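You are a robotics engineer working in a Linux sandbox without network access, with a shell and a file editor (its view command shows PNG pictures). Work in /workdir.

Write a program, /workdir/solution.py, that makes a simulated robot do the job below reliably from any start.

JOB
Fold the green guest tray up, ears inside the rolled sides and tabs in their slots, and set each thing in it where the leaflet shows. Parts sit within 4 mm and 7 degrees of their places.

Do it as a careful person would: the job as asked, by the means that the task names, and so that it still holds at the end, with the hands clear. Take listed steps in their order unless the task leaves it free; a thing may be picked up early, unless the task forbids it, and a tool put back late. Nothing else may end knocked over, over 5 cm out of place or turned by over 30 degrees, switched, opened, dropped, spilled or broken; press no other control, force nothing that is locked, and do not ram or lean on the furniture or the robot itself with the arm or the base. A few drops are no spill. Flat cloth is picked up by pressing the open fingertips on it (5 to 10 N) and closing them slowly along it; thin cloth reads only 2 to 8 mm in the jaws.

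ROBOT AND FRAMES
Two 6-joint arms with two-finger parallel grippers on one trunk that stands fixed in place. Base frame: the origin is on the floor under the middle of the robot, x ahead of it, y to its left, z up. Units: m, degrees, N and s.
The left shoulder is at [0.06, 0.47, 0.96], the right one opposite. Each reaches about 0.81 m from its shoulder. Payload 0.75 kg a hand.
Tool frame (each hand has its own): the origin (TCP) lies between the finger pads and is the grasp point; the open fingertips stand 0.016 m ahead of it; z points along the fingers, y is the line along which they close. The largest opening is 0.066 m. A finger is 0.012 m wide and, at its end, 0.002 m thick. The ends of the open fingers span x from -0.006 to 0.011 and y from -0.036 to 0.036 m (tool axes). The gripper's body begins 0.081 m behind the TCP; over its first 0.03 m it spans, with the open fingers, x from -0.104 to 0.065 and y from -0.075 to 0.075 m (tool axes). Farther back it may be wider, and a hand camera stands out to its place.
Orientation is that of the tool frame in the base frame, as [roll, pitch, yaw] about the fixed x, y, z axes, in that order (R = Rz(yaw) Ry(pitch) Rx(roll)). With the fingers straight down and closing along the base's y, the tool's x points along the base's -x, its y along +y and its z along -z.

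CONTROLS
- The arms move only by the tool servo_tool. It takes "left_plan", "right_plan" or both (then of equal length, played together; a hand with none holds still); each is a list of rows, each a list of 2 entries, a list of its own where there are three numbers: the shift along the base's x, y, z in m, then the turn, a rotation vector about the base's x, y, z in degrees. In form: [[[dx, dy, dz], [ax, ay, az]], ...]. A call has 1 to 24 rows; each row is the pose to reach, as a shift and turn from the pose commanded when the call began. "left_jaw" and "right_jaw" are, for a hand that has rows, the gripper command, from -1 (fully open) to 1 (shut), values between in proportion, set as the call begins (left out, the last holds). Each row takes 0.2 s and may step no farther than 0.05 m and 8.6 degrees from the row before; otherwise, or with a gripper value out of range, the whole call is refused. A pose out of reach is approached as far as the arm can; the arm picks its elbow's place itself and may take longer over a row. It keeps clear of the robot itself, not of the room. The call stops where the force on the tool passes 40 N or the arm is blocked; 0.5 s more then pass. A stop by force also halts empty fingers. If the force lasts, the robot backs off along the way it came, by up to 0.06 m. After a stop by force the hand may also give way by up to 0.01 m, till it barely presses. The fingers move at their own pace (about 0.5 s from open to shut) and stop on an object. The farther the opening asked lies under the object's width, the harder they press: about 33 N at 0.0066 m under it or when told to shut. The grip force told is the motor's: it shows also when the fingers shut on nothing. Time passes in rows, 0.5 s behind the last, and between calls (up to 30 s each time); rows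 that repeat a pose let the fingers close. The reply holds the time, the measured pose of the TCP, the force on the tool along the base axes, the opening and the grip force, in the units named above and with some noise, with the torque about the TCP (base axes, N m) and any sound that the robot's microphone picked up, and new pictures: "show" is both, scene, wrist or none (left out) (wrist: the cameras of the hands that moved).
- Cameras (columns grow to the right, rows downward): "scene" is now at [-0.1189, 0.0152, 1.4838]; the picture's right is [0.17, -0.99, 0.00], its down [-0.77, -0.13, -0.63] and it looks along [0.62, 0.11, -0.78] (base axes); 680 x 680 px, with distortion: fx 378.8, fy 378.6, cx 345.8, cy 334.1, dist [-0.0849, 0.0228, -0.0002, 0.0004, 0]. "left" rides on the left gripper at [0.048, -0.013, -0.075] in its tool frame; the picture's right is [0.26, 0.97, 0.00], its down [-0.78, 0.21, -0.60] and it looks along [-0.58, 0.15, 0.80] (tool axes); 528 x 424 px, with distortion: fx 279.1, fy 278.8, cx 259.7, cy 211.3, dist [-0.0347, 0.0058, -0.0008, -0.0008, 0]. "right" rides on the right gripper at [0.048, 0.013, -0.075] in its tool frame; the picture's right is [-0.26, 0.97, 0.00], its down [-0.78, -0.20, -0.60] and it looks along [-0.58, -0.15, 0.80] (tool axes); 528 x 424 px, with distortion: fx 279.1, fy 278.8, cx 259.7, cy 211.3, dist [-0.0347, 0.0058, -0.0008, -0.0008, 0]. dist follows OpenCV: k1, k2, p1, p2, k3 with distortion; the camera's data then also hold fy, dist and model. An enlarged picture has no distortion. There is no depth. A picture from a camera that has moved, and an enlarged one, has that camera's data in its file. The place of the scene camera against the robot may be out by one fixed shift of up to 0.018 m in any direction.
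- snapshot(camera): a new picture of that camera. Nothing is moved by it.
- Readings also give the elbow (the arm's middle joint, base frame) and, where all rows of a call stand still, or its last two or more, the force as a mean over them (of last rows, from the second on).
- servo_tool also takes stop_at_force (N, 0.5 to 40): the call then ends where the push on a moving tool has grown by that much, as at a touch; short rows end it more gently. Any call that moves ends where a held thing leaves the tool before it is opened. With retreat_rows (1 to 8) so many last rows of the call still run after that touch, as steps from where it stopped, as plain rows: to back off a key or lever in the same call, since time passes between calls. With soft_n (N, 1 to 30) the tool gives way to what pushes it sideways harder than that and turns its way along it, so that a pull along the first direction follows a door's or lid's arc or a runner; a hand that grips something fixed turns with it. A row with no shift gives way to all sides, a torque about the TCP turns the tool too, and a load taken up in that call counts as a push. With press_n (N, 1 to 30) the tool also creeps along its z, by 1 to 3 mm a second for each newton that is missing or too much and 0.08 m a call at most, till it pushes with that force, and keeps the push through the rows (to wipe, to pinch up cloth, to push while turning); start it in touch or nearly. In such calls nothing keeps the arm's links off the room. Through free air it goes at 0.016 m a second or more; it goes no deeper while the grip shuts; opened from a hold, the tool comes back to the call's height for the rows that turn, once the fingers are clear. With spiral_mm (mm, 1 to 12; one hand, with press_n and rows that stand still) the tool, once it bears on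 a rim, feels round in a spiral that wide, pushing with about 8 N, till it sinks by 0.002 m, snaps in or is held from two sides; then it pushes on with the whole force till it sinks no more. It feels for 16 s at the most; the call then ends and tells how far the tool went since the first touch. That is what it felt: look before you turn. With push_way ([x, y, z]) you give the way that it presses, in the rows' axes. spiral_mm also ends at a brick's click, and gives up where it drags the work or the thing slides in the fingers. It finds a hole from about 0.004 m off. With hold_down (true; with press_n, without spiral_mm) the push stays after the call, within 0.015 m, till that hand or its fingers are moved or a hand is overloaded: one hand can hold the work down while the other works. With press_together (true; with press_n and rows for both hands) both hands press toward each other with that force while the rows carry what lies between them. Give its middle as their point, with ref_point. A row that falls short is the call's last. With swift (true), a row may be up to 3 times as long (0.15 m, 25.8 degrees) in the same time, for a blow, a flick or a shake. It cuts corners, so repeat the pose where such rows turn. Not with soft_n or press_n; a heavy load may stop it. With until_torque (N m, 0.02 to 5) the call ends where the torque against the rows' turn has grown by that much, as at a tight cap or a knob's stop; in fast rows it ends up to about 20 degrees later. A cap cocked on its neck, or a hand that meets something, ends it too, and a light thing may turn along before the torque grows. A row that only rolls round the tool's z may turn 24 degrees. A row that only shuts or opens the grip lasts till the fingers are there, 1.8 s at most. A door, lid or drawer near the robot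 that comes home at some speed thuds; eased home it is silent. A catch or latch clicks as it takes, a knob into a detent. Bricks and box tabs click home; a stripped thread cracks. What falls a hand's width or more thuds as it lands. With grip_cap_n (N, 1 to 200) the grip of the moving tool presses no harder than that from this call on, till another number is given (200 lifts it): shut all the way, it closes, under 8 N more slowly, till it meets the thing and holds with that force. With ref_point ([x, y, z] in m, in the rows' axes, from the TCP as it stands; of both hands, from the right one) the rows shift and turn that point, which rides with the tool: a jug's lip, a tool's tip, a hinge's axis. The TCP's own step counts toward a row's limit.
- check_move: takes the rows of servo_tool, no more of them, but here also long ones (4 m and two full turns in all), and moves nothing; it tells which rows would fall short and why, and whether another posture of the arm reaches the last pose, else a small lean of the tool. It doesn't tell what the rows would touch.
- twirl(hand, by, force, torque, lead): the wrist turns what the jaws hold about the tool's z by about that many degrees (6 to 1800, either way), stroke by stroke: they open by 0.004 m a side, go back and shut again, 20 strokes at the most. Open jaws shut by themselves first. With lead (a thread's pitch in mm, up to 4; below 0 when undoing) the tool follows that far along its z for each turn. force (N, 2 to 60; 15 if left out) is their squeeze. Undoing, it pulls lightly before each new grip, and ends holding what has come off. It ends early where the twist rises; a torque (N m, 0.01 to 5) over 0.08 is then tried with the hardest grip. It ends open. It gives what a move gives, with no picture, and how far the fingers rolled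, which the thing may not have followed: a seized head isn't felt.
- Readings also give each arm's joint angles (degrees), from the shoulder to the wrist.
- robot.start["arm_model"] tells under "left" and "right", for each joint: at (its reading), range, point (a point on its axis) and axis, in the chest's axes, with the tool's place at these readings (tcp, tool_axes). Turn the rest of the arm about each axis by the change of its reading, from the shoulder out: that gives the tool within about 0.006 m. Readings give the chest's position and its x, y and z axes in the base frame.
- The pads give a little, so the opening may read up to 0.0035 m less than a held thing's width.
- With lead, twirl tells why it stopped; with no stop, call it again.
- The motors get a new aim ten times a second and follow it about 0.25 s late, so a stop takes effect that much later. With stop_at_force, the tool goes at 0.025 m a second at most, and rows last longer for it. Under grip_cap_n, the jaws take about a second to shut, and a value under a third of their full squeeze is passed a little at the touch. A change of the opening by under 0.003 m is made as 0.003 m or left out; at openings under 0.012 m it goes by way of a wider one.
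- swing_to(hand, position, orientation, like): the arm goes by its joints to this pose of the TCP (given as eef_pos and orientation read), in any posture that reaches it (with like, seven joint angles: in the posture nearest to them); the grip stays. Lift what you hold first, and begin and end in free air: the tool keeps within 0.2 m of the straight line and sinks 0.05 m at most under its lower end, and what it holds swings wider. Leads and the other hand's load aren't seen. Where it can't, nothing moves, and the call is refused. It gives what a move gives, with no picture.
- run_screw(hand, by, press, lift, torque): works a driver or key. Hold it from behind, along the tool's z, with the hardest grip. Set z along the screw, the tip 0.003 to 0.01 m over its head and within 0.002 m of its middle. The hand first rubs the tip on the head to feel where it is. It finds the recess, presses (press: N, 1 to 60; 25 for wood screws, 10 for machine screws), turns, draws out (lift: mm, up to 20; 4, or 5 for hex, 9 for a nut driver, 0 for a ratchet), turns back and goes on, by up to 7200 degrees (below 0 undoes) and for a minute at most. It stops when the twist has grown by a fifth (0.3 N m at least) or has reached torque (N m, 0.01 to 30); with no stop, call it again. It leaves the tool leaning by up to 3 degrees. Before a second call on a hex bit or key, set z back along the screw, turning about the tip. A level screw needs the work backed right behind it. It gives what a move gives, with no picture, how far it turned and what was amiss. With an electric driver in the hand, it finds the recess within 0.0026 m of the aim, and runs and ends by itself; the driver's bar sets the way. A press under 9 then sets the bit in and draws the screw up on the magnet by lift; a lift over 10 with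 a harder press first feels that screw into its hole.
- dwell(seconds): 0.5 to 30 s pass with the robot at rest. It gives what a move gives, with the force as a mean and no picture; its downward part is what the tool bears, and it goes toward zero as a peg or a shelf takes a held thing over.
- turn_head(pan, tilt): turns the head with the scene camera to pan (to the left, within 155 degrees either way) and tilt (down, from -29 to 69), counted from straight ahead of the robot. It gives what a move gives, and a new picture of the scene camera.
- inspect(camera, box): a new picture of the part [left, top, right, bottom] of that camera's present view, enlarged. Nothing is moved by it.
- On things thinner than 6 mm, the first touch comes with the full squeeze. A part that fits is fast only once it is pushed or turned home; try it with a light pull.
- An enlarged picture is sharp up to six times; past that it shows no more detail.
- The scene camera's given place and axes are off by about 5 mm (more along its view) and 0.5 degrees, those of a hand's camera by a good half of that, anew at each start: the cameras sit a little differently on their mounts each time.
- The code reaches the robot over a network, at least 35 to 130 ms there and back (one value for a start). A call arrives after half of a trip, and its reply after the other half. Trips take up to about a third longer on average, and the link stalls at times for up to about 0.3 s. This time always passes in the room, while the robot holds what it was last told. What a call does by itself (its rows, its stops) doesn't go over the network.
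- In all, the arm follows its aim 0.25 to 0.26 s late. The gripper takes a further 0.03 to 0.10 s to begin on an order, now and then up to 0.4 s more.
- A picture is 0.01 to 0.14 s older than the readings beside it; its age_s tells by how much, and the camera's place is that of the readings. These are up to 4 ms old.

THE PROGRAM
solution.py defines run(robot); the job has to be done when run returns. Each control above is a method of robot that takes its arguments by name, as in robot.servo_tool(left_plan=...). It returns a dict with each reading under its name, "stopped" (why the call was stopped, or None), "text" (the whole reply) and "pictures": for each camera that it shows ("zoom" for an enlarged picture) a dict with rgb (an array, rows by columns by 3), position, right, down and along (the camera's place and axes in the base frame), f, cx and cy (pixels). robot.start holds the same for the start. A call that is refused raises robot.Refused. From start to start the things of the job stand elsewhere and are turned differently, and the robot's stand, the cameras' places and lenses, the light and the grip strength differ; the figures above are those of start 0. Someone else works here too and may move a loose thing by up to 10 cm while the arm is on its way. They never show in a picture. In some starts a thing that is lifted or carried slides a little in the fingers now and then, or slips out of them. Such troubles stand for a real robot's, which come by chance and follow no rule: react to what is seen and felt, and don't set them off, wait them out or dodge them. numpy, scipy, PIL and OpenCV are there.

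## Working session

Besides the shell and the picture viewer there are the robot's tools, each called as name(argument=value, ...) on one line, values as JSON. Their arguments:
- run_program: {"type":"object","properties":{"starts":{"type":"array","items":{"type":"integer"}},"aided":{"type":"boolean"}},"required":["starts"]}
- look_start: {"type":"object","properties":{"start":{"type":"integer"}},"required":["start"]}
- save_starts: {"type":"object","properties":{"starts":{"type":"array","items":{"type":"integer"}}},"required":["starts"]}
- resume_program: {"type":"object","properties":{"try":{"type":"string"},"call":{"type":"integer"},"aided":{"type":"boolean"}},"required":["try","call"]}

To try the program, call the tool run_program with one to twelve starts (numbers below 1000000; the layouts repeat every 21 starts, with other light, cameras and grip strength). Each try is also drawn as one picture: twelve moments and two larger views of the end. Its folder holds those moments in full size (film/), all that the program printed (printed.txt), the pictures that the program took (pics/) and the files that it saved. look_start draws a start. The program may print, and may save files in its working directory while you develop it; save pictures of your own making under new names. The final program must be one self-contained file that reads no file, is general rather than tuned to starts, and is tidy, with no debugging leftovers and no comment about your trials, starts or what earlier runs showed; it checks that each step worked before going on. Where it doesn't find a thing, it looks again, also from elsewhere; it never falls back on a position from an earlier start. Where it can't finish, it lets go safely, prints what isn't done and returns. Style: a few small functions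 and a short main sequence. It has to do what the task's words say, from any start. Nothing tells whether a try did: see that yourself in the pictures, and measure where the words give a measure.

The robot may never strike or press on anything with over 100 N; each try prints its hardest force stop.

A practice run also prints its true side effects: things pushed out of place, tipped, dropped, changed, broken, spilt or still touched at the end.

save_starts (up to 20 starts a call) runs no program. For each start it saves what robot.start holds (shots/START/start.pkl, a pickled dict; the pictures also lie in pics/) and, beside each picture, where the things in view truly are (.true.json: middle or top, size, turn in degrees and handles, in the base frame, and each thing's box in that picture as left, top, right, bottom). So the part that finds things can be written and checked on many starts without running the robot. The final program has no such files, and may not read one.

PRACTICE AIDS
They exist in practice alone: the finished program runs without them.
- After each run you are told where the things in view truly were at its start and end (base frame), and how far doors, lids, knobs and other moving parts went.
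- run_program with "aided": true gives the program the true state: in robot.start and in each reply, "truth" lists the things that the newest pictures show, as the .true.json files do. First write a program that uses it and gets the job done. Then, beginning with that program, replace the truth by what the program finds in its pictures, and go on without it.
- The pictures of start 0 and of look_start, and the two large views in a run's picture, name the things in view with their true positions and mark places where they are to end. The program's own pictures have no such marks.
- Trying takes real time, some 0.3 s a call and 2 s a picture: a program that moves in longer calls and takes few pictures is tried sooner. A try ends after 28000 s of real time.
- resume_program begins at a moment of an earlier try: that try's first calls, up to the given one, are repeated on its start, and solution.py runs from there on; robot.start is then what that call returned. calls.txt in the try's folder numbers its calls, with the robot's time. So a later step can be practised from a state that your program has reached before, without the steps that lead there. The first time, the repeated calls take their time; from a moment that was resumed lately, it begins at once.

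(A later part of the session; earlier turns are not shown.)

```bash
cd /workdir && cat src/30_tray.py src/35_state.py src/40_calib.py src/50_things.py
```

```text
# ---------------------------------------------------------------- the tray

CARD = 1.6
HALF_WIDTH, HALF_LENGTH, WALL = 56.0, 105.9, 42.1
EAR_CREASE, END_FLAP = 103.5, 87.1
FRONT, BACK, LEFT, RIGHT = -1, 1, 1, -1
CREASED = 9.0               # from this angle on a fingertip gets under a long wall
STANDING = 58.0             # from this angle on a long wall can be gripped
UPRIGHT = 83.0              # from this angle on its ears lie low enough for an end to roll over them


@dataclass
class Panel:
    """A panel as it lies in the flat blank, and the crease that joins it to its parent."""
    parent: object
    pivot: tuple
    axis: np.ndarray
    corners: np.ndarray


def blank_panels():
    def flat(corners, face=1, side=1):
        return np.array([[x * face, y * side, CARD / 2] for x, y in corners])

    def strip(near, far, near_half, far_half, side):
        return flat([(-near_half, near), (near_half, near), (far_half, far), (-far_half, far)], side=side)

    panels = {"base": Panel(None, (0, 0), Z, strip(-105.9, 105.9, 56, 56, 1))}
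    for face in (FRONT, BACK):
        corners = flat([(56, -103.5), (98.2, -103.5), (98.2, 103.5), (56, 103.5)], face)
        panels["wall", face] = Panel("base", (56 * face, 0), -face * Y, corners)
    for face, side in product((FRONT, BACK), (LEFT, RIGHT)):
        corners = flat([(58, 103.5), (96.5, 103.5), (94.4, 130), (81.1, 155.2), (62, 155.2)], face, side)
        panels["ear", face, side] = Panel(("wall", face), (0, EAR_CREASE * side), side * X, corners)
    for side in (LEFT, RIGHT):
        panels["outer", side] = Panel("base", (0, 105.9 * side), side * X, strip(105.9, 147.9, 56.4, 56.4, side))
        panels["top", side] = Panel(("outer", side), (0, 147.9 * side), side * X, strip(147.9, 152.6, 55.4, 55.4, side))
        panels["inner", side] = Panel(("top", side), (0, 152.6 * side), side * X,
                                      strip(152.6, 193, 53.4, 50.7, side))
    return panels


PANELS = blank_panels()
SLOTS = [np.array([[x * face, y * side, CARD] for x, y in ((17.6, 99.3), (41.3, 99.3), (41.3, 102.8), (17.6, 102.8))])
         for face, side in product((FRONT, BACK), (LEFT, RIGHT))]


def rim(corners, spacing=3.0):
    """Points along a polygon's edges, with the edges' directions and the way out of the polygon."""
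    points, tangents, outwards = [], [], []
    for start, end in zip(corners, np.roll(corners, -1, 0)):
        count = int(np.linalg.norm(end - start) / spacing) + 1
        tangent, away = unit(end - start), start - corners.mean(0)
        points.append(start + np.outer((np.arange(count) + 0.5) / count, end - start))
        tangents.append([tangent] * count)
        outwards.append([unit(away - tangent * (away @ tangent))] * count)
    return np.vstack(points), np.vstack(tangents), np.vstack(outwards)


def joined(outlines):
    return tuple(np.vstack(part) for part in zip(*outlines))


def chosen(outline, which):
    return tuple(part[which] for part in outline)


RIMS = {name: rim(panel.corners) for name, panel in PANELS.items()}
SLOT_RIMS = joined((points, tangents, -outwards) for points, tangents, outwards in map(rim, SLOTS))


@dataclass
class Tray:
    """The tray's pose (x to the back, y to the left) and the angle of each crease."""
    pose: np.ndarray
    angles: dict = field(default_factory=lambda: dict.fromkeys(PANELS, 0.0))
    clicked: frozenset = frozenset()        # the sides whose tabs were heard going home
    printed: int = FRONT                    # the long wall that bears the name

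    def placed(self, name):
        """Pose that takes a panel from the flat blank to its place in the tray's frame."""
        panel = PANELS[name]
        if panel.parent is None:
            return np.eye(4)
        return self.placed(panel.parent) @ swing(np.r_[panel.pivot, CARD / 2], panel.axis, self.angles[name])

    def rolled(self, side):
        """The slope of an end's inner panel: 0 in the flat blank, 270 with its tabs in their slots."""
        return sum(self.angles[name, side] for name in ("outer", "top", "inner"))

    def locked(self, side):
        return side in self.clicked and self.rolled(side) > 240

    @property
    def finished(self):
        return self.locked(LEFT) and self.locked(RIGHT)

    def polygons(self):
        return [apply(self.pose @ self.placed(name), panel.corners) for name, panel in PANELS.items()]

    def holds(self, point):
        return (np.abs(apply(inverse(self.pose), point))[:2] < [HALF_WIDTH, HALF_LENGTH]).all()

    def between(self, eye, point):
        """The panels whose planes part a point from the eye."""
        return [polygon for polygon in self.polygons()
                if np.prod(([eye, point] - polygon[0]) @ np.cross(*(polygon[1:3] - polygon[0]))) < 0]

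    def outline(self, view):
        """The edges at which the green ends in a view, in the tray's frame: the silhouette, slots and cut edges."""
        eye, polygons, rims, cuts = apply(inverse(self.pose), view.eye), [], [], []
        for name, (points, tangents, outwards) in RIMS.items():
            pose = self.placed(name)
            points, tangents, outwards = apply(pose, points), tangents @ pose[:3, :3].T, outwards @ pose[:3, :3].T
            normal = pose[:3, 2] * np.sign(pose[:3, 2] @ (eye - points[0]))
            edge_on = (unit(eye - points) * outwards).sum(1)
            polygons.append(apply(pose, PANELS[name].corners))
            crease = (edge_on > 0) & (np.abs(tangents[:, 0]) > 0.999) & (name[0] in ("outer", "top", "inner"))
            top = (edge_on > 0.4) & (outwards[:, 2] > 0.5) & (name[0] in ("wall", "ear"))
            rims.append(chosen((points + np.where(crease, -1, 1)[:, None] * normal * CARD / 2, tangents, outwards), ~top))
            cuts += [(points[top] + way * CARD / 2, tangents[top], np.tile(-way, (top.sum(), 1))) for way in (normal, -normal)]
        rims, cuts = joined(rims), joined(cuts)
        cuts = joined([SLOT_RIMS, chosen(cuts, covered(eye, polygons, cuts[0] - 2.5 * cuts[2], -np.inf))])
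        return joined([chosen(rims, ~covered(eye, polygons, rims[0] + 3 * rims[2], -np.inf)),
                       chosen(cuts, ~covered(eye, polygons, cuts[0], 1.2))])


def covered(eye, polygons, points, depth):
    """Which points are in line with one of some convex polygons, as seen from the eye, and so far behind it."""
    result = np.zeros(len(points), bool)
    for corners in np.array([polygon[[0, 1, 2, 3, -1]] for polygon in polygons]) - eye:
        sides = np.cross(corners, np.roll(corners, -1, 0))
        turning = np.sign(sides[0] @ corners[2])
        away = unit(sides.sum(0)) * turning
        result |= ((points - eye) @ sides.T * turning >= 0).all(1) & ((points - eye - corners[0]) @ away > depth)
    return result


def green(view):
    red, grn, blue = cv2.split(cv2.GaussianBlur(view.rgb, (0, 0), 0.8))
    return (grn - red > 0.16 * grn + 3) & (grn > 1.05 * blue)


def gripper(view):
    """Mask of the dark parts of the robot."""
    smooth = cv2.GaussianBlur(view.rgb, (0, 0), 0.8)
    return opened((smooth.max(2) < 105) & (np.ptp(smooth, axis=2) < 0.3 * smooth.max(2) + 4) & ~green(view), 5)


def card_mask(view, tray, slack):
    """The green in a view that belongs to the tray and not to the leaflet."""
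    expected = grown(view.paint(tray.polygons()), slack)
    mask = np.zeros_like(expected)
    for blob in blobs(green(view), 60):
        if expected[blob].mean() > 0.5:
            mask |= blob
    return mask


def card_sight(view, tray, slack, hidden):
    """A view, the borders of the card in it apart from those along what hides it, and the tray's outline."""
    points, normals = borders(view, view.rgb[..., 1] - view.rgb[..., 0], card_mask(view, tray, slack))
    clear = ~view.sample(grown(hidden, 3), points, 0)
    return view, (points[clear], normals[clear]), tray.outline(view)


def spread_on_table(view, mask):
    """Middle, direction of the short axis and area of a mask that is laid on the table."""
    points = view.on_level(pixels_of(mask))
    weights = ((points - view.eye) @ view.pose[:3, 2])**3 / (view.eye[2] * view.focal.prod())
    middle = np.average(points, 0, weights)
    short = np.linalg.eigh(np.cov(points[:, :2].T, aweights=weights))[1][:, 0]
    return middle, wrap(np.degrees(np.arctan2(short[1], short[0])), 180), weights.sum()


def roughly_place(view, tray):
    """Shift and turn the tray onto the largest green patch that lies on the table, if there is one."""
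    patches = [spread_on_table(view, blob) for blob in blobs(grown(opened(green(view), 3), 3), 800)[:12]]
    patches = [patch for patch in patches if patch[0][0] < 620 and patch[2] > 15000]
    if not patches:
        return False
    middle, direction, _ = max(patches, key=lambda patch: patch[2])
    tray.pose = flat_pose(*middle[:2], direction)
    for _ in range(2):
        drawn, drawn_direction, _ = spread_on_table(view, view.paint(tray.polygons()))
        x, y, _ = tray.pose[:3, 3] + middle - drawn
        tray.pose = flat_pose(x, y, yaw_of(tray.pose) + wrap(direction - drawn_direction, 180))
    return True


# ---------------------------------------------------------------- how the tray lies and how far it is folded

ROLL = np.array([[0, 0, 0], [36, 1, 1], [45, 15, 10], [51, 59, 33], [89.5, 89, 91.5]])


def fit_pose(tray, sight, gates):
    """Shift and turn the tray onto the borders seen; returns the share of them that it meets."""
    camera, start, spread = sight[0].pose, tray.pose, gates[0] / np.array([3, 3, 8])
    numbers, shares = fit(lambda numbers: [(camera, start @ flat_pose(*numbers))], [sight], ZERO, spread, gates)
    tray.pose = start @ flat_pose(*numbers)
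    return shares[0]


def fit_angles(tray, view, seen, hidden, coarse):
    """Set each crease to the angle at which the most of the tray's outline is borne out by the borders seen."""
    def likeness(change):
        points, tangents, outwards = replace(tray, angles=tray.angles | change).outline(view)
        pixels, across = draw(view, (apply(tray.pose, points), tangents @ tray.pose[:3, :3].T, outwards @ tray.pose[:3, :3].T))
        misses = tree.query(np.c_[pixels, 3 * across], distance_upper_bound=9)[0]
        return (np.exp(-(misses / (3.5 if coarse else 2))**2) - 0.3)[view.contains(pixels) & ~view.sample(hidden, pixels, 0)].sum()

    tree = cKDTree(np.c_[seen[0], 3 * seen[1]])
    for name in sorted(PANELS, key=lambda name: (name[0] != "outer", name[0] != "wall")):
        if name[0] == "ear" and tray.rolled(name[2]) > 100 or name[0] == "wall" and tray.finished:
            tray.angles = tray.angles | {name: 89.5}
            continue
        if name[0] not in ("wall", "ear", "outer") or name[0] == "ear" and tray.angles["wall", name[1]] < STANDING:
            continue
        angles = range(-36 * (name[0] == "ear"), 101, 4) if coarse else tray.angles[name] + np.arange(-3, 4)
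        changes = [{}] + [{name: angle} for angle in angles]
        if coarse and name[0] == "outer":
            states = np.vstack([np.linspace(start, end, 7)[1:] for start, end in zip(ROLL, ROLL[1:])])
            changes += [dict(zip(product(("outer", "top", "inner"), name[1:]), state)) for state in states]
        tray.angles = tray.angles | max(changes, key=lambda change: likeness(change) - 2 * bool(change))


def printed_wall(view, tray):
    """Which long wall bears the name in light letters, judging by the outside of the front one."""
    face = list(product(-HALF_WIDTH - np.arange(12, 30), range(-45, 46), [0]))
    red = view.sample(view.rgb[..., 0], view.project(apply(tray.pose @ tray.placed(("wall", FRONT)), face)))
    return FRONT if (red > 1.4 * np.median(red) + 5).mean() > 0.16 else BACK


def measure_tray(view, tray, things):
    """Find the tray's pose and angles anew; returns the share of the green borders that they explain."""
    def sight():
        return card_sight(view, tray, 40, hidden)

    hidden = silhouettes(view, things)
    fit_pose(tray, sight(), (40, 25, 15, 9, 5, 3))
    for coarse in (True, True, False):
        fit_angles(tray, view, sight()[1], hidden, coarse)
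        share = fit_pose(tray, sight(), (6, 3, 2))
    tray.printed = printed_wall(view, tray)
    return share


# ---------------------------------------------------------------- calibration

SCENE_SPREAD = [10, 10, 10, 0.6, 0.6, 0.6]
HAND_SPREAD = [2, 1, 1, 4, 2.5, 2.5,        # joints
               5, 3, 2, 0.4, 0.4, 0.1,      # foot of the arm
               3, 3, 3, 0.4, 0.4, 0.4]      # mount of the camera
VIEWPOINTS = [(-90, 120, 120, 5, 90, 180), (-130, 40, 120, 20, 90, 170), (-110, 60, 120, 35, 110, 150),
              (-120, 150, 110, 15, 20, 200), (-40, 190, 150, 10, 180, 135), (-60, 170, 110, 20, 90, 90),
              (30, 260, 130, 0, 90, 90), (-20, 130, 120, 30, 130, 45)]


def finger_outline():
    """The edges of the open fingertips that the hand's camera sees."""
    near, far = np.array([7.8, 33.75, 0.7]), np.array([-2.3, 33.2, 0.7])
    edges = ((near - 0.5 * Y, far, Z - Y), (near, near + [3.9, 9.6, -20], X + Z / 2), (far, far + [-7, 1.9, -20], -Y))
    parts = np.linspace(0.1, 0.9, 8)[:, None]
    outline = joined((start + parts * (end - start), [unit(end - start)] * 8, [unit(outward)] * 8)
                     for start, end, outward in edges)
    return joined([outline, [part * [1, -1, 1] for part in outline]])


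def finger_sight(views):
    """What stays dark in all views of a hand is its fingers."""
    darkness = np.clip(150 - np.percentile([view.rgb.max(2) for view in views], 85, axis=0), 0, 100)
    view = copy(views[0])
    return view, borders(view, darkness.astype(np.float32), darkness > 60), finger_outline()


def photograph_blank(rig, tray, hand):
    """Readings and views of one hand from several places over the blank."""
    shots = []
    for x, y, z, lean, toward, azimuth in VIEWPOINTS:
        step = Step(frame([x, y, z], pointing(lean, toward, azimuth)), WIDEST)
        pose = within_reach(hand.side, step.moved(tray.pose @ mirror(1, hand.side)).pose)
        rig.travel(hand, Step(pose, WIDEST, exact=len(shots) % 3 == 0))
        shots.append((rig.hand_view(hand), hand.reading))
    rig.park(hand)
    return shots


def calibrate(rig, tray, scene, shots):
    """Find the errors of the joints and cameras from pictures of the flat blank."""
    def model(numbers):
        cameras, fingers = [scene.stated @ nudge(numbers[3:9])], []
        for hand, (offsets, foot, mount) in zip(rig.hands, numbers[9:].reshape(2, 3, 6)):
            shoulder = frame(SHOULDER * [1, hand.side, 1])
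            hand.offsets, hand.mount_error = offsets, nudge(mount)
            hand.foot_error = shoulder @ nudge(foot) @ inverse(shoulder)
            cameras += [hand.camera(reading, view.stated) for view, reading in shots[hand]]
            fingers.append((cameras[-1], hand.pose_at(shots[hand][-1][1] + offsets)))
        return [(camera, flat_pose(*numbers[:3])) for camera in cameras] + fingers

    views = [scene] + [view for hand in rig.hands for view, _ in shots[hand]]
    fingers = [finger_sight([view for view, _ in shots[hand]]) for hand in rig.hands]
    prior, spread = np.r_[tray.pose[:2, 3], yaw_of(tray.pose), np.zeros(42)], np.r_[30, 30, 5, SCENE_SPREAD, HAND_SPREAD * 2]
    numbers = prior
    for slack, extra, gates in ((25, [], (60, 40, 28, 18, 12)), (6, fingers, (12, 12, 7, 4, 2.5, 2, 2))):
        sights = [card_sight(view, tray, slack, gripper(view)) for view in views] + extra
        numbers, shares = fit(model, sights, prior, spread, gates, numbers)
        tray.pose = flat_pose(*numbers[:3])
    rig.scene_error = scene.pose @ inverse(scene.stated)
    for hand in rig.hands:
        hand.aim = hand.joints
    return np.median(shares) > 0.7 and shares[0] > 0.7


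# ---------------------------------------------------------------- the things for the tray

COMPASS = np.array([[cos(angle), sin(angle)] for angle in range(0, 360, 9)])
CAP_WIDTH, TIN_LABEL, TIN_LID = 20.0, 36.0, 41.0


@dataclass(eq=False)
class Thing:
    """A thing to put in: its size, its look and the place that the leaflet gives it in the tray."""
    name: str
    size: tuple                 # length, width, height
    hues: tuple                 # lowest and highest hue and least saturation; None for the tin
    place: tuple
    pose: np.ndarray = None     # middle of its foot, x along its length
    leeway: float = 2.1         # how far from its place it may be seen to stand

    @property
    def round(self):
        return self.size[0] == self.size[1]

    @property
    def bottle(self):
        return self.size[2] > WALL

    def turned_like(self, pose, other):
        """Of the poses that look the same as one, that which is turned most like another."""
        off = 0 if self.round else wrap(yaw_of(pose) - yaw_of(other), 180)
        return frame(pose[:3, 3], turn(Z, yaw_of(other) + off))

    def foot(self):
        """Points round its foot, in its own frame."""
        reach = np.abs(COMPASS).max(1, keepdims=True) if not self.round else 1
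        return np.c_[COMPASS / reach * self.size[:2] / 2, np.zeros(len(COMPASS))]

    def parts(self):
        """Points that span each convex part of a bottle or a box, in its own frame, from the bottom up."""
        def drum(width, *heights):
            return np.vstack([np.c_[width / 2 * COMPASS, [height] * len(COMPASS)] for height in heights])

        length, width, height = self.size
        if self.bottle:
            return [np.vstack([drum(width, 1, 50), drum(CAP_WIDTH, 56)]), drum(CAP_WIDTH, 59, height), drum(CAP_WIDTH, height)]
        corners = np.array(list(product((-length / 2, length / 2), (-width / 2, width / 2), (0, height))))
        return [corners, corners[1::2]]


def leaflet_things():
    return [Thing("lip balm tin", (43, 43, 20), None, (26, -55)),
            Thing("hand lotion", (31, 31, 72), (15, 40, 0.45), (28, 0)),
            Thing("mouthwash", (31, 31, 72), (185, 220, 0.25), (28, 55)),
            Thing("cotton pad box", (50, 42, 24), (-45, 6, 0.09), (-26, -42)),
            Thing("guest soap", (54, 38, 22), (39, 72, 0.3), (-26, 42))]


def coloured(view, lowest, highest, saturation):
    """Mask of a range of hues, with the light's own colour taken out."""
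    smooth = cv2.GaussianBlur(view.rgb, (0, 0), 0.8)
    neutral = smooth[np.ptp(smooth, axis=2) < 0.25 * smooth.max(2) + 1]
    white = np.median(neutral[neutral.sum(1) >= np.percentile(neutral.sum(1), 60)], 0)
    hue, colourful, value = cv2.split(cv2.cvtColor(smooth / white, cv2.COLOR_RGB2HSV))
    return opened(((hue - lowest) % 360 < highest - lowest) & (colourful > saturation) & (value > 0.15), 3)


def hull_mask(view, points):
    return view.paint([points[cv2.convexHull(np.float32(view.project(points)), returnPoints=False).ravel()]])


def silhouette(view, thing):
    return hull_mask(view, apply(thing.pose, np.vstack([thing.foot(), thing.foot() + thing.size[2] * Z])))


def silhouettes(view, things):
    return np.any([view.paint([])] + [silhouette(view, thing) for thing in things], 0)


def grain(image, faint):
    """At each pixel the direction of the edge there, as a vector at twice the angle; shorter off the edge or if it is faint."""
    down, right = np.gradient(np.atleast_3d(cv2.GaussianBlur(np.float32(image), (0, 0), 1)), axis=(0, 1))
    doubled = ((right + 1j * down)**2).sum(2)
    doubled /= ndimage.maximum_filter(np.abs(doubled), 5) + faint**2
    return np.dstack([doubled.real, doubled.imag])


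def align(view, thing, edges, patch, pose, reach):
    """Shift a pose till the thing's outlines lie on edges and take in a patch; and how well they do, up to 1."""
    middle = apply(pose, thing.parts()[-1].mean(0))
    half, far = (int(length * view.scale(middle)) + 1 for length in (70, reach))
    corner = np.round(view.project(middle)) - half
    small = copy(view)
    small.centre, small.rgb = view.centre - corner, np.empty((2 * half, 2 * half))

    def overlap(image, template):
        window = cv2.warpAffine(np.float32(image), np.c_[np.eye(2), far - corner], (2 * (half + far),) * 2)
        return cv2.matchTemplate(window, np.float32(template), cv2.TM_CCORR)

    masks = np.logical_or.accumulate(np.dstack([hull_mask(small, apply(pose, part)) for part in thing.parts()[::-1]]), 2)
    outlines = grain(masks, 0.1)
    weights = np.square(outlines).sum(2)
    scores = overlap(edges, outlines) / np.maximum(overlap(edges.any(2), weights), 0.6 * weights.sum())
    scores *= (overlap(patch, masks[..., -1]) / patch.sum())**2
    peaks = ndimage.label(scores >= scores.max() - 0.05)[0]
    peak = peaks == peaks.flat[scores.argmax()]
    shift = np.average(pixels_of(peak), 0, scores[peak] - scores.max() + 0.051) - far
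    return scores.max(), frame(view.on_level(view.project(middle) + shift, middle[2]) - middle) @ pose


def colour_clues(view, thing, usable):
    """Patches of a thing's colour that are about its size, each with the place where it would stand."""
    for patch in blobs(coloured(view, *thing.hues) & usable, 100):
        pixels = pixels_of(patch)
        middle = view.on_level(pixels.mean(0), thing.parts()[0][:, 2].mean())
        if len(pixels) > 200 * view.scale(middle)**2 and np.ptp(pixels, axis=0).max() < 130 * view.scale(middle):
            yield middle * [1, 1, 0], patch


def fit_label(view, tin, blind, middle, spread):
    """Scores and poses for the tin near a point.

    It mirrors what is round it, but its white label shows, also if it is tilted; from above, the whole lid is as light.
    """
    xs, ys = np.arange(-spread - 23, spread + 23, 0.5) + middle[:2, None]
    light, hidden = (on_grid(view, image, xs, ys, middle[2] + tin.size[2]) for image in (view.rgb.min(2), blind))
    slopes = np.array(np.gradient(cv2.GaussianBlur(np.log(light + 10), (0, 0), 1.2)))
    slopes *= (hidden == 0) / (np.linalg.norm(slopes, axis=0) + 0.004)
    across, slant, scores = np.mgrid[-23:23.1:0.5, -23:23.1:0.5], unit(middle - view.eye)[:2, None, None], 0
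    discs = [((across + slant * rise) / TIN_LABEL, 0.05 * np.any(rise)) for rise in (0, *across * 0.08, *across * -0.08)]
    for offsets, doubt in discs + [(across / TIN_LID, 0)] * int(np.linalg.norm(slant) < 0.5):
        ring = np.float32(np.exp(-((2 * np.linalg.norm(offsets, axis=0) - 1) / 0.03)**2))
        inward = sum(cv2.matchTemplate(slope, np.float32(-2 * offset * ring), cv2.TM_CCORR) for slope, offset in zip(slopes, offsets))
        seen = cv2.matchTemplate(np.float32(hidden == 0), ring, cv2.TM_CCORR)
        scores = np.maximum(scores, inward / np.maximum(seen, 0.6 * ring.sum()) - doubt)
    return [(scores[row, column]**2.5, flat_pose(xs[row + 46], ys[column + 46], 0, middle[2]))
            for row, column in np.argwhere((scores > 0.6) & (scores == ndimage.maximum_filter(scores, 40)))]


def fit_outline(view, thing, blind, patch, middle):
    """Score and pose for a coloured thing near a point."""
    edges, best = grain(np.log(view.rgb + 10), 0.025) * ~blind[..., None], (0, frame(middle))
    for reach, turns in ((22, range(0, 180, 6)), (6, range(-4, 5, 2)), (2, np.arange(-1.5, 1.6, 0.5))):
        poses = [best[1] @ flat_pose(0, 0, yaw) for yaw in ([0] if thing.round else turns)]
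        best = max((align(view, thing, edges, patch, pose, reach) for pose in poses), key=lambda result: result[0])
    return best
```

```bash
cd /workdir && cat src/55_room.py src/60_plan.py src/65_bench.py src/66_look.py
```

```text
# ---------------------------------------------------------------- the surroundings

def on_grid(view, image, xs, ys, height):
    """An image as it lies on a level plane, with a row for each x."""
    return view.sample(image.astype(np.float32), view.project(np.dstack(np.meshgrid(xs, ys, height, indexing="ij"))))


def table_edge(view, middle):
    """The x at which the table's bright top ends in front."""
    xs, ys = middle[0] - np.arange(30, 280, 0.5), middle[1] + np.arange(-200, 200, 4)
    light = on_grid(view, view.rgb.mean(2), xs, ys, 0)
    bare = on_grid(view, grown(green(view), 3), xs, ys, 0) == 0
    fall = np.percentile((1 - light[8:] / (light[:-8] + 1)) * bare[8:] * bare[:-8], 60, axis=1)
    if fall.max() < 0.12:
        raise Setback("the table's edge does not show")
    first = np.argmax(fall > 0.12)
    peak = slice(max(first - 4, 0), first + 14)
    return np.average(xs[4:-4][peak], weights=np.maximum(fall[peak] - 0.08, 0)) + 1


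def board_edge(view, middle, edge):
    """The y at which the wooden board of the next workplace begins."""
    ys = middle[1] + np.arange(150, 600, 1.0)
    wood = on_grid(view, coloured(view, 25, 48, 0.22), edge + np.arange(20, 240, 2.0), ys, 0).mean(0) > 0.7
    return ys[np.argmax(wood)] if wood.any() else ys[-1]


def leaflet_pose(view, tray):
    """Middle of the leaflet's foot, from its first and its last drawing, which are dark green."""
    drawings = grown(coloured(view, 95, 170, 0.23), 1) & ~grown(view.paint(tray.polygons()), 6)
    middles = sorted(((pixels.min(0) + pixels.max(0)) / 2 for pixels in map(pixels_of, blobs(drawings, 900))), key=sum)
    if len(middles) < 2:
        raise Setback("the leaflet does not show")
    first, last = view.on_level(middles[0], 218), view.on_level(middles[-1], 43)
    way = first - last
    return flat_pose(*last[:2], np.degrees(np.arctan2(way[1], way[0])) - 83.1) @ frame([-14, 121, 0])


# ---------------------------------------------------------------- room for the hands

@dataclass
class Box:
    """Something to keep clear of: a box in a frame of its own, widened all round by a radius."""
    low: tuple
    high: tuple
    pose: np.ndarray = field(default_factory=frame)
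    radius: float = 0.0

    def distance(self, points):
        local = apply(inverse(self.pose), points)
        x, y, z = np.maximum(self.low - local, local - self.high).T
        aside = np.hypot(np.maximum(x, 0), np.maximum(y, 0)) + np.minimum(np.maximum(x, y), 0) - self.radius
        return (np.hypot(np.maximum(aside, 0), np.maximum(z, 0)) + np.minimum(np.maximum(aside, z), 0)).min()


def hull(near, far, depths, spacing):
    """Points on a solid that has a rectangle (x, y, x, y) at each of two depths."""
    near, far = np.r_[near, depths[0]], np.r_[far, depths[1]]
    size = np.r_[np.maximum(near[2:4] - near[:2], far[2:4] - far[:2]), abs(depths[1] - depths[0])]
    grid = np.array(list(product(*(np.linspace(0, 1, int(length / spacing) + 2) for length in size))))
    grid = grid[(grid % 1 == 0).any(1)]
    sections = near + grid[:, 2:] * (far - near)
    return np.c_[sections[:, :2] + grid[:, :2] * (sections[:, 2:4] - sections[:, :2]), sections[:, 4]]


FINGER = np.vstack([hull((-3, 0, 8, 2), (-28, 6, 28, 26), (0, -66), 7),
                    hull((-22, 7, 22, 27), (-22, 7, 22, 27), (-66, -86), 12)])
BODY = np.vstack([hull(section, section, depths, spacing) for section, depths, spacing in (
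    ((-22, -76, 26, 76), (-86, -114), 10), ((26, -25, 65, 25), (-82, -106), 10), ((-122, -24, -66, 24), (-108, -156), 14),
    ((-66, -20, -20, 20), (-128, -148), 14), ((-44, -30, 26, 30), (-114, -246), 20))])
JOINT_LOW, JOINT_HIGH = np.array([-150, -20, 0, -160, 14, -162]), np.array([150, 79, 170, 160, 122, 162])
ENOUGH, SNUG, TOO_TIGHT = 8.0, 2.0, -8.0


def hand_points(step):
    finger = FINGER + step.jaws / 2 * Y
    return apply(step.pose, np.vstack([BODY, finger, finger * [1, -1, 1]]))


class OtherHand:
    """The hand that stands still, as something to keep clear of."""

    def __init__(self, step):
        self.points = cKDTree(hand_points(step))

    def distance(self, points):
        return min(self.points.query(points, distance_upper_bound=30)[0].min(), 30) - 7


def margin(side, steps, obstacles, touchable):
    """The least room, in mm or degrees, to the arm's limits and the obstacles; fingers may meet the touchable."""
    least = ENOUGH
    for step in steps:
        joints = solve(side, step.pose)
        least = min(least, 602 - np.linalg.norm(shoulder_to_wrist(side, step.pose)),
                    *(joints - JOINT_LOW), *(JOINT_HIGH - joints))
    if least <= TOO_TIGHT:
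        return least
    points = np.array([hand_points(step) for step in steps])
    whole, body = points.reshape(-1, 3), points[:, :len(BODY)].reshape(-1, 3)
    return min([least] + [box.distance(whole) for box in obstacles] + [box.distance(body) for box in touchable])


def roomiest(options, room, enough=ENOUGH):
    """The first option that leaves enough room, or else the one that leaves the most; and that room."""
    best = None, -np.inf
    for option in options:
        spare = room(option)
        if best[0] is None or spare > best[1]:
            best = option, spare
        if spare >= enough:
            break
    return best


# ---------------------------------------------------------------- the workplace

@dataclass
class Move:
    room: float
    side: int
    steps: list


@dataclass
class Bench:
    """What is known of the workplace."""
    rig: Rig
    tray: Tray
    things: list
    edge: float                 # x of the table's front edge
    board: float                # y at which the next workplace begins
    leaflet: np.ndarray
    right_end: float            # y down to which the table is known to reach
    place: np.ndarray = None    # where the tray is folded
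    missed: frozenset = frozenset()     # pairs of a hand and what its camera has just failed to see

    def fixtures(self):
        leaning = frame(axes=turn(Y, 21))
        return [Box((-400, -700, -200), (175, 700, 90)), Box((0, -210, 0), (150, 210, 320), self.leaflet @ leaning),
                Box((0, 55, 0), (5, 600, 340), frame([self.edge + 270, self.board, 0]) @ leaning),
                Box((self.edge + 8, self.board, -50), (self.edge + 400, self.board + 700, 10)),
                Box((self.edge + 90, self.board + 6, 0), (self.edge + 300, self.board + 700, 47)),
                Box((self.edge + 40, self.board + 18, 0), (self.edge + 400, self.board + 700, 35)),
                Box((self.edge + 395, -900, -50), (self.edge + 600, 900, 900))]

    def obstacles(self, but=None, padding=0):
        return self.fixtures() + [box for thing in self.things if thing is not but for box in boxes_of(thing, padding)]

    def table(self):
        return Box((self.edge, -900, -50), (900, 900, 0))

    def on_table(self, point):
        """Whether a thing could stand at a point."""
        behind, along, _ = apply(inverse(self.leaflet), point)
        return 0 < point[0] - self.edge < 400 and point[1] < self.board + 10 and (behind < -5 or abs(along) > 215)

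    def panels(self, padding):
        return [Box(panel.corners.min(0) - padding * Z, panel.corners.max(0) + padding * Z, self.tray.pose @ self.tray.placed(name))
                for name, panel in PANELS.items()]

    def sides(self):
        """Both sides, that on which the tray lies first."""
        return (LEFT, RIGHT) if self.tray.pose[1, 3] > 0 else (RIGHT, LEFT)

    def hand(self, side):
        return self.rig.hands[side == RIGHT]

    def choose(self, side, options, beside=()):
        """The move for one hand that has room. Moves are lists of steps in the tray's frame."""
        obstacles = self.obstacles(padding=-TOO_TIGHT) + [OtherHand(step.moved(self.tray.pose)) for step in beside]
        touchable = self.panels(1) + [self.table()]
        steps, room = roomiest(options, lambda steps: margin(side, moved(steps, self.tray.pose), obstacles, touchable), SNUG)
        return Move(room, side, steps)

    def choose_pair(self, holds, works, sides):
        """A hold for one hand and a move beside it for the other, which is on one of the sides."""
        def pairs():
            for side in sides:
                for steps in holds(-side):
                    hold = self.choose(-side, [steps])
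                    yield hold, self.choose(side, works(side), steps[-1:]) if hold.room > TOO_TIGHT else hold

        pair, room = roomiest(pairs(), lambda pair: min(move.room for move in pair), SNUG)
        if room <= TOO_TIGHT:
            raise Setback("there is no room for the hands")
        return pair

    def make(self, move):
        """Go to the start of a move, check on the tray from there and make the move."""
        if move.room <= TOO_TIGHT:
            raise Setback("there is no room for the hand")
        self.rig.travel(self.hand(move.side), move.steps[0].moved(self.tray.pose))
        check_tray(self, self.hand(move.side))
        self.go(move.side, move.steps)

    def make_hold(self, hold):
        """Make a move that ends with the tray pressed down or with a long wall kept upright."""
        self.make(hold)
        if hold.steps[-1].holding:
            self.tray.angles = self.tray.angles | {("wall", np.sign(hold.steps[-1].pose[0, 3])): 90}

    def make_pair(self, holds, works, sides):
        hold, work = self.choose_pair(holds, works, sides)
        self.make_hold(hold)
        self.make(work)
        self.go(hold.side, let_go(hold.steps[-1]))

    def go(self, side, steps):
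        self.rig.follow(self.hand(side), moved(steps, self.tray.pose))


def boxes_of(thing, padding):
    length, width, height = thing.size
    if not thing.round:
        return [Box((-length / 2, -width / 2, 0), (length / 2, width / 2, height + padding), thing.pose, padding)]
    drums = [(width, 56), (CAP_WIDTH, height)] if thing.bottle else [(width, height)]
    return [Box(ZERO, (0, 0, top + padding), thing.pose, across / 2 + padding) for across, top in drums]


# ---------------------------------------------------------------- looking

PLAIN = 0.42                # the least score at which a thing counts as found
MATCHING = 0.45             # the least share of the green borders that the tray has to account for
HEAD_TILT = 52


def spot(bench, view, thing, others, middle, spread, blind=False):
    """How plainly a thing shows among others within a spread round a point of the table, and its pose there."""
    pixels = np.dstack(np.indices(view.rgb.shape[:2])[::-1])
    blind = blind | silhouettes(view, others) | ~view.contains(pixels, 2)
    if thing.hues:
        x, y, _ = np.moveaxis(view.on_level(pixels), 2, 0)
        clues = colour_clues(view, thing, ~blind & (x > bench.edge - 5) & (y < bench.board))
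    else:
        clues = [(pose[:3, 3], None) for _, pose in fit_label(view, thing, blind, middle * [1, 1, 0], spread)]
    found = [(0, thing.pose)]
    for point, patch in clues:
        if bench.on_table(point) and np.abs(point - middle)[:2].max() < spread:
            hidden = blind | grown(view.paint(bench.tray.between(view.eye, point + 12 * Z)), 2)
            point = point + CARD * Z * bench.tray.holds(point)
            found += [fit_outline(view, thing, hidden, patch, point)] if thing.hues else fit_label(view, thing, hidden, point, 5)
    return max(found, key=lambda result: result[0])


def find_tray(bench):
    """Measure the tray where it should be; failing that, seek it anew, also with the head turned."""
    known = [thing for thing in bench.things if thing.pose is not None]
    for pan, anew in ((0, False), (0, True), (15, True), (-15, True)):
        tray, whole = copy(bench.tray), bench.rig.turn_head(pan, HEAD_TILT)
        if anew and not roughly_place(whole, tray):
            continue
        if measure_tray(bench.rig.zoom(tray.pose[:3, 3], 330 if tray.finished else 480), tray, known) > MATCHING:
            bench.tray = tray
            return
    raise GiveUp("the tray cannot be made out")


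def search_views(bench):
    """Lists of views in which to seek the things: from the head, and then from above with either hand."""
    rig, x = bench.rig, bench.edge + 170
    for ys in ((bench.board - 170, bench.right_end + 170), (bench.tray.pose[1, 3], bench.right_end - 50)):
        yield [rig.zoom(np.array([x, y, 0]), 430) for y in ys]
    for hand, start in zip(rig.hands, (bench.board, bench.right_end)):
        for inward, back in product((60, 200), (-70, 40)):
            pose = frame([x + back, start - hand.side * inward, 170], pointing(25, 90 * hand.side, 180))
            rig.travel(hand, Step(within_reach(hand.side, pose), WIDEST))
            yield [rig.hand_view(hand)]
        rig.park(hand)


def find_things(bench):
    """Find all the things, the taller first as they hide parts of the others."""
    found = []
    for views in search_views(bench):
        for thing in sorted(set(bench.things) - set(found), key=lambda thing: -thing.size[2]):
            score, pose = max((spot(bench, view, thing, found, view.on_level(view.middle), 260) for view in views),
                              key=lambda result: result[0])
            if score > PLAIN:
                thing.pose = pose
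                found.append(thing)
        if len(found) == len(bench.things):
            return
    raise GiveUp("not to be found: " + ", ".join(thing.name for thing in bench.things if thing not in found))


def look(bench):
    """Take the hands out of the way and take stock."""
    bench.rig.park_both()
    find_tray(bench)
    find_things(bench)
    bench.rig.park_both()


def confirm(bench, hand, name, seen):
    """What a hand's camera misses calls for a new look; if it misses that again, the head's camera is trusted."""
    bench.missed = bench.missed - {(hand, name)} if seen else bench.missed ^ {(hand, name)}
    if (hand, name) in bench.missed:
        raise Setback(f"the {name} is not where it was")
    return seen


def check_tray(bench, hand):
    """Correct the tray's pose by what a hand sees of it; returns the correction."""
    tray, before, view = copy(bench.tray), bench.tray.pose, bench.rig.hand_view(hand)
    sight = card_sight(view, tray, 30, gripper(view) | silhouettes(view, bench.things))
    seen = len(sight[1][0]) > 100 and fit_pose(tray, sight, (16, 11, 7, 4, 3, 2)) > MATCHING
    if confirm(bench, hand, "tray", seen and apart(tray.pose, before)[0] < 10):
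        bench.tray = tray
    return bench.tray.pose @ inverse(before)


def check_thing(bench, hand, thing):
    """Correct a thing's pose by what a hand sees of it; returns the correction."""
    taller, before = [other for other in bench.things if other.size[2] > thing.size[2]], thing.pose
    view = bench.rig.hand_view(hand)
    score, pose = spot(bench, view, thing, taller, before[:3, 3], 30, grown(gripper(view), 2))
    pose = thing.turned_like(pose, before)
    if confirm(bench, hand, thing.name, score > PLAIN and in_place(pose, before, 7, 8)):
        thing.pose = pose
    return thing.pose @ inverse(before)
```

```bash
cd /workdir && cat src/70_fold.py src/75_steps.py src/80_carry.py
```

```text
# ---------------------------------------------------------------- folding moves
# A move is worked out at a site: x points outward from a crease, y along it, z up.

SET_TIME = 8.0              # a crease that is held bent this long springs back less
WALL_TORQUE = 125.0         # N mm at which the crease of a long wall gives


def wall_site(face, side):
    return mirror(face, side) @ frame([HALF_WIDTH, 0, CARD / 2])


def end_site(side):
    return mirror(1, side) @ flat_pose(0, HALF_LENGTH, 90, CARD / 2)


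def arc(angle, radius, along=0.0):
    return np.array([radius * cos(angle), along, radius * sin(angle)])


def tilted(tilt, lean):
    """Axes of a hand that closes across a crease, its body tilted outward and leaning along it."""
    return turn(Y, tilt) @ turn(X, -lean) @ np.array([Y, X, -Z]).T


def touching(point, axes, jaws, spot=(3, 0, 0), **how):
    """Step that brings a spot of the hand to a point."""
    return Step(frame(point - axes @ spot, axes), jaws, **how)


def backed(step, distance, **how):
    return replace(step, pose=step.pose @ frame(-distance * Z), **how)


def raised(step, height, **how):
    return replace(step, pose=frame(height * Z) @ step.pose, **how)


def moved(steps, pose):
    return [step.moved(pose) for step in steps]


def hold_down(side, x, y, lean, force, tilt=0, jaws=0):
    """Press the fingertips on the card."""
    down = touching([x, y, CARD], tilted(tilt, lean), jaws, (8, 0, 0))
    steps = [raised(down, 90), raised(down, 7, exact=True),
             replace(down, force=-3 * Z, pace=3), replace(down, force=-force * Z)]
    return moved(steps, mirror(1, side))


def let_go(step):
    """Take the hand off what it presses on or pinches."""
    eased = replace(step, force=ZERO, holding=False, exact=False)
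    if step.holding:
        return [eased, replace(eased, jaws=30), backed(eased, 70, jaws=30)]
    return [eased, raised(eased, 90)]


def pinch(angle, along, lean):
    """Take a long wall between the fingers."""
    there = touching(arc(angle, 22, along), tilted(90 - angle, lean), 30)
    shut = replace(there, jaws=0, holding=True)
    return [backed(there, 70), backed(there, 25, exact=True), replace(there, exact=True), shut, shut]


def sweep_wall(start, along, tilt, lean):
    """Lift a long wall by its edge with the outer finger and bend it far over, so that it stays up."""
    axes = tilted(tilt, lean)
    depth = min(12, WIDEST * sin(tilt) - 3.5)

    def at(angle, point, **how):
        return touching(point, axes, WIDEST, (3, WIDEST / 2, np.interp(angle, [50, 75], [-depth, 0])), **how)

    edge, off = arc(start, WALL, along), (6 + depth * sin(tilt)) * X
    steps = [at(0, edge + off + 75 * Z), at(0, edge + off + 20 * Z, exact=True), at(0, edge + off, exact=True)]
    for angle in (4, 10, 20, 30, 40, 50, 60, 75, 90, 105, 120, 132, 143):
        radius, early = np.interp(angle, [45, 75], [WALL, 32]), np.interp(angle, [30, 60], [1, 0])
        spring = WALL_TORQUE * min((angle - start) / (0.75 * start + 12), 1) / radius
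        if angle > start + 3:
            steps.append(at(angle, arc(angle, radius, along), force=arc(angle + 90, spring) - 1.2 * early * X, pace=5))
    steps[-1].wait = SET_TIME
    steps += [at(90, arc(angle, 32, along), pace=10) for angle in (120, 100, 80, 60, 50)]
    return steps + [at(90, np.array([35, along, 75]))]


def comb_ear(lean):
    """Comb the ear of an upright wall inward with the inner finger, and bend it on against the wall."""
    def at(inward, beyond, jaws, height=18, **how):
        return touching([-inward, EAR_CREASE + beyond, height], tilted(6, lean), jaws, **how)

    return [at(-48, 30, 46, 90), at(-48, 30, 46, exact=True),
            at(-15, 30, 46, pace=6), at(1, 19, 46, pace=6), at(8, 0, 46, pace=6),
            at(15, -10, 36, pace=4), at(15, -24, 36, pace=4), at(11, -24, 24), at(5, -24, 12), at(7, -20, 22), at(7, -20, 22, 90, pace=10)]


def keep_upright(wall, along, lean):
    """Hold the tray by a long wall and keep that wall upright."""
    steps = pinch(wall, along, lean)
    for angle in np.linspace(wall, 90, 4):
        steps.append(touching(arc(angle, 22, along), tilted(90 - angle, lean), 0, force=-7 * Z, holding=True))
    return steps


def astride(outward, height, jaws, **how):
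    """Step with a finger on either side of an end wall."""
    return touching([outward, 0, height], tilted(0, 0), jaws, pace=3, **how)


def roll_flap(outer, inner, tilt):
    """Stand an end flap up with the inner finger and roll it over and down, given the slopes of its two panels."""
    def at(point, tilt, jaws=42, depth=0, pace=6, **how):
        return touching(point, tilted(tilt, 0), jaws, (3, -jaws / 2 - depth / 2, -depth), pace=pace, **how)

    if inner < 100:
        start, first = (outer + inner) / 2, 90
        steps = [at(arc(start, END_FLAP) + 9 * X, tilt, 0, 12, 20, exact=True)]
        for part in np.linspace(0, 1, 9):
            angle, late = start + part * (80 - start), max(2 * part - 1, 0)
            steps.append(at(arc(angle, END_FLAP - 11 * late), tilt, 42 * late, 12 * (1 - late), force=arc(angle + 120, 1 - late / 2)))
    else:   # it has been rolled before and has sprung back: the outer finger brings the outer panel up
        first = 180
        steps = [at(arc(outer, 44) + arc(min(inner, 170) - 30, 32), tilt, pace=20, exact=True),
                 at([44 * cos(outer) - 26, 0, 49], tilt), at([-34, 0, 49], tilt, force=-X)]
    for angle in range(first, 211, 15):
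        steps.append(at([-2, 0, 44] + arc(angle, 27), tilt * max(0, 170 - angle) / 80, force=arc(angle + 90, 1)))
    return [raised(steps[0], 50, exact=False)] + steps + [astride(-5, 22, 36), astride(-6, 11, 32)]


def press_home():
    """Pinch a rolled end together and let the fingers slide down it, which draws its tabs into their slots."""
    sliding = astride(-2.5, 6, 0, force=-12 * Z, squeeze=8)
    return [astride(-4, 11, 22), astride(-2.5, 11, 0), raised(sliding, 5), sliding, sliding, astride(-2.5, 6, 0), astride(-3, 8, 26)]


# ---------------------------------------------------------------- folding steps

LEANS = (25, 18, 32, 10, 39)
OVERHANG = 10.0             # how far the front wall has to stick out over the table's edge to be lifted
SLIP = 1.3                  # the fingertips slip on the card, so they have to go this much farther


def slide(bench, goal):
    """Drag the flat blank to a pose under the fingertips."""
    def stroke(lean):
        press = hold_down(side, 0, 20, lean, 5, jaws=WIDEST)
        drag = replace(press[-1].moved(frame(SLIP * way)), force=2.3 * unit(way) - 5 * Z, pace=7)
        return press + [replace(press[-1], force=drag.force), drag, drag] + let_go(drag)

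    way, side = apply(inverse(bench.tray.pose), goal[:3, 3]), bench.sides()[0]
    bench.make(bench.choose(side, map(stroke, (15, 25, 5, 35))))
    bench.tray.pose = goal


def shift(bench, goal):
    """Take the tray by a long wall that stands, and move it to a pose."""
    def moving(side, face, along, lean):
        grip = moved(pinch(bench.tray.angles["wall", face], along, lean), wall_site(face, side))
        path = [grip[-1].moved(flat_pose(*way[:2, 3] * part, yaw_of(way) * part, 2.5)) for part in np.linspace(0, 1, 8)]
        down = raised(path[-1], -2.5, exact=True)
        return grip + [replace(step, pace=8) for step in path] + [down] + let_go(down)

    way = inverse(bench.tray.pose) @ goal
    faces = [face for face in (FRONT, BACK) if bench.tray.angles["wall", face] > STANDING]
    moves = (bench.choose(side, (moving(side, *option) for option in product(faces, (0, 40), (10, 0, 20, 30, -10))))
             for side in bench.sides())
    bench.make(roomiest(moves, lambda move: move.room, SNUG)[0])
    bench.tray.pose = goal


def fold_wall(bench, face):
    """Hold the base down and fold a long wall up, from a point of its edge that a fingertip gets under."""
    def holds(side):
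        for along, lean in product((50, 70, 85), (32, 25, 39)):
            yield hold_down(side, face * (4 - jaws / 2), along, lean, 14, jaws=jaws)

    def sweeps(side):
        site = wall_site(face, side)
        for tilt, along, lean in product((19, 14, 9), (0, 20, 45), LEANS):
            if start > CREASED or apply(bench.tray.pose @ site, arc(0, WALL, along))[0] < bench.edge - 4:
                yield moved(sweep_wall(start, along, tilt, lean), site)

    start, jaws = bench.tray.angles["wall", face], 26 if bench.tray.angles["wall", -face] > STANDING else 48
    bench.make_pair(holds, sweeps, bench.sides())


def crease_back_wall(bench):
    """Tip the tray up against its back wall, which then stands off the table enough for a fingertip."""
    def tipping(side, along, lean):
        grip = moved(pinch(bench.tray.angles["wall", FRONT], along, lean), wall_site(FRONT, side))
        crease, tip, axes = np.array([HALF_WIDTH, 0, CARD / 2]), grip[-1].pose[:3, 3], grip[-1].pose[:3, :3]
        return grip + [replace(grip[-1], pose=frame(apply(swing(crease, Y, angle), tip), turn(Y, max(angle - 8, 0)) @ axes),
                               wait=SET_TIME * (angle == 55)) for angle in np.r_[2:56:2, 55, 51:14:-3]]

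    hold, tip = bench.choose_pair(
        lambda side: (hold_down(side, 76, along, lean, 7, tilt) for tilt, along, lean in product((20, 15), (50, 70), LEANS)),
        lambda side: (tipping(side, *option) for option in product((40, 55), LEANS)), bench.sides())
    bench.make(hold)
    bench.make(tip)
    bench.go(hold.side, let_go(hold.steps[-1]))
    bench.go(tip.side, tip.steps[10:3:-1] + let_go(tip.steps[4]))
    bench.tray.angles = bench.tray.angles | {("wall", BACK): 23}


def wall_holds(bench, faces):
    """For either hand, the ways to keep one of these long walls upright."""
    return lambda side: (moved(keep_upright(bench.tray.angles["wall", face], along, lean), wall_site(face, side))
                         for face, along, lean in product(faces, (55, 75), (22, 14, 30, 6)))


def fold_ear(bench, face, side):
    bench.make_pair(wall_holds(bench, [face]),
                    lambda side: (moved(comb_ear(lean), wall_site(face, side)) for lean in (12, 20, 4, 28)), [side])


def crease_end(bench, side):
    """Tip the tray up against an end flap, which then stands off the table."""
    def tipping(top, face, along, lean):
        grip = moved(keep_upright(bench.tray.angles["wall", face], along, lean), wall_site(face, side))
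        crease = np.array([0, HALF_LENGTH * side, CARD / 2])
        path = [replace(grip[-1].moved(frame(-75 * side * (1 - cos(angle)) * Y) @ swing(crease, X, -side * angle)),
                        force=-Z, wait=SET_TIME * (angle == top)) for angle in np.r_[2:top + 1:2, top - 3:0:-3, 0]]
        return grip + path + let_go(grip[-1])

    bench.make(bench.choose(side, (tipping(*way) for way in product((70, 62, 54), (FRONT, BACK), (0, 20, 45), (0, 8, -10, 16)))))


def roll_end(bench, side):
    """Roll an end flap over the ears and press it till its tabs click."""
    angles, site = bench.tray.angles, end_site(side)
    hold, roll = bench.choose_pair(
        wall_holds(bench, sorted((FRONT, BACK), key=lambda face: angles["wall", face])),
        lambda side: (moved(roll_flap(angles["outer", side], bench.tray.rolled(side), tilt) + press_home(), site)
                      for tilt in (26, 18, 10)), [side])
    bench.make_hold(hold)
    bench.rig.clicks = 0
    bench.make(roll)
    for _ in range(2):
        if not bench.rig.clicks:
            bench.go(side, moved(press_home(), site))
    bench.tray.clicked = bench.tray.clicked | {side} if bench.rig.clicks else bench.tray.clicked - {side}
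    for move in (roll, hold):
        bench.go(move.side, let_go(move.steps[-1]))


# ---------------------------------------------------------------- carrying things

HOVER = 90.0                # how high a thing is lifted
TIGHT = -4.0                # the least room for the fingers, whose model is somewhat too large


def grips(thing):
    """Ways to hold a thing, in its own frame. The grips of one list leave it sitting alike in the hand."""
    height = 43 if thing.bottle else 9
    groups = [(thing.size[0], range(0, 360, 15))] if thing.round else [(thing.size[0], (90, 270)), (thing.size[1], (0, 180))]
    for lean, (width, azimuths) in product((0, 10, -10, 20, -20, 28, -28, 35, -35, 42), groups):
        yield [touching([0, 0, height], pointing(lean, azimuth, azimuth), width) for azimuth in azimuths]


def taking(grip, play):
    """Steps that bring the hand down round a thing, with so much play between the fingers, and lift it."""
    around, shut = replace(grip, jaws=min(grip.jaws + play, WIDEST)), replace(grip, jaws=grip.jaws - 6, holding=True)
    return [raised(around, HOVER), raised(around, 32, exact=True), replace(around, pace=8, exact=True),
            shut, shut, raised(shut, 20, pace=8), raised(shut, HOVER)]


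def setting(grip):
    """Steps that set a held thing down and leave it."""
    shut, loose = replace(grip, jaws=grip.jaws - 6, holding=True), replace(grip, jaws=grip.jaws + 8)
    return [raised(shut, HOVER), raised(shut, 48, exact=True), raised(shut, 6, pace=8, exact=True),
            replace(shut, pace=2, force=-0.5 * Z), loose, loose, raised(loose, 35, pace=7), raised(loose, HOVER)]


@dataclass
class Carry:
    """A hand, its grips on a thing, those chosen to take it and to set it down, and the room that they leave."""
    room: float
    thing: Thing
    hand: Hand = None
    alike: list = None
    takes: list = None
    sets: list = None
    goal: np.ndarray = None


def room_among_things(bench, thing):
    """A function that tells how much room a hand has in steps at a thing."""
    obstacles, table = bench.obstacles(thing) + bench.panels(1), [bench.table()]
    return lambda hand, steps: margin(hand.side, steps[:3] + steps[-4:], obstacles, table)


def ways_to_take(bench, thing, pose):
    room = room_among_things(bench, thing)
    for alike, hand in product(grips(thing), bench.rig.hands):
        options = (taking(grip.moved(pose), play) for play in (24, 14, 10) for grip in alike)
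        takes, spare = roomiest(options, lambda steps: room(hand, steps))
        if spare >= (TIGHT if bench.tray.holds(pose[:3, 3]) else 0):
            yield Carry(spare, thing, hand, alike, takes)


def plan_carry(bench, thing, ways, goal):
    """The roomiest plan to bring a thing to a goal, from the ways to take it."""
    def plans():
        yield Carry(-np.inf, thing)
        for way in ways:
            sets, spare = roomiest((setting(grip.moved(goal)) for grip in way.alike), lambda steps: room(way.hand, steps))
            yield replace(way, room=min(way.room, spare), sets=sets, goal=goal)

    room = room_among_things(bench, thing)
    return roomiest(plans(), lambda plan: plan.room, 5)[0]


def carry(bench, plan):
    """Take a thing to its goal; if that goes amiss while it is held, put it back."""
    def held():
        return abs(hand.opening + 1 - plan.alike[0].jaws) < 4

    rig, hand, thing = bench.rig, plan.hand, plan.thing
    if plan.room < TIGHT:
        raise Setback(f"there is no way to move the {thing.name}")
    far = apart(thing.pose, plan.goal)[0] > 15
    rig.travel(hand, plan.takes[0])
    rig.follow(hand, plan.takes[1:2])
    correction = check_thing(bench, hand, thing)
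    takes = moved(plan.takes, correction)
    rig.follow(hand, takes[1:])
    if not held():
        raise Setback(f"the {thing.name} is not in the hand")
    try:
        if far:
            rig.travel(hand, plan.sets[0])
            thing.pose = frame(HOVER * Z) @ plan.goal
            correction = check_tray(bench, hand) if bench.tray.holds(plan.goal[:3, 3]) else np.eye(4)
        rig.follow(hand, moved(plan.sets, correction))
        thing.pose = plan.goal
    except Setback:
        if held():
            sets = setting(replace(plan.alike[0], pose=takes[2].pose))
            rig.travel(hand, sets[0])
            rig.follow(hand, sets)
        raise
```

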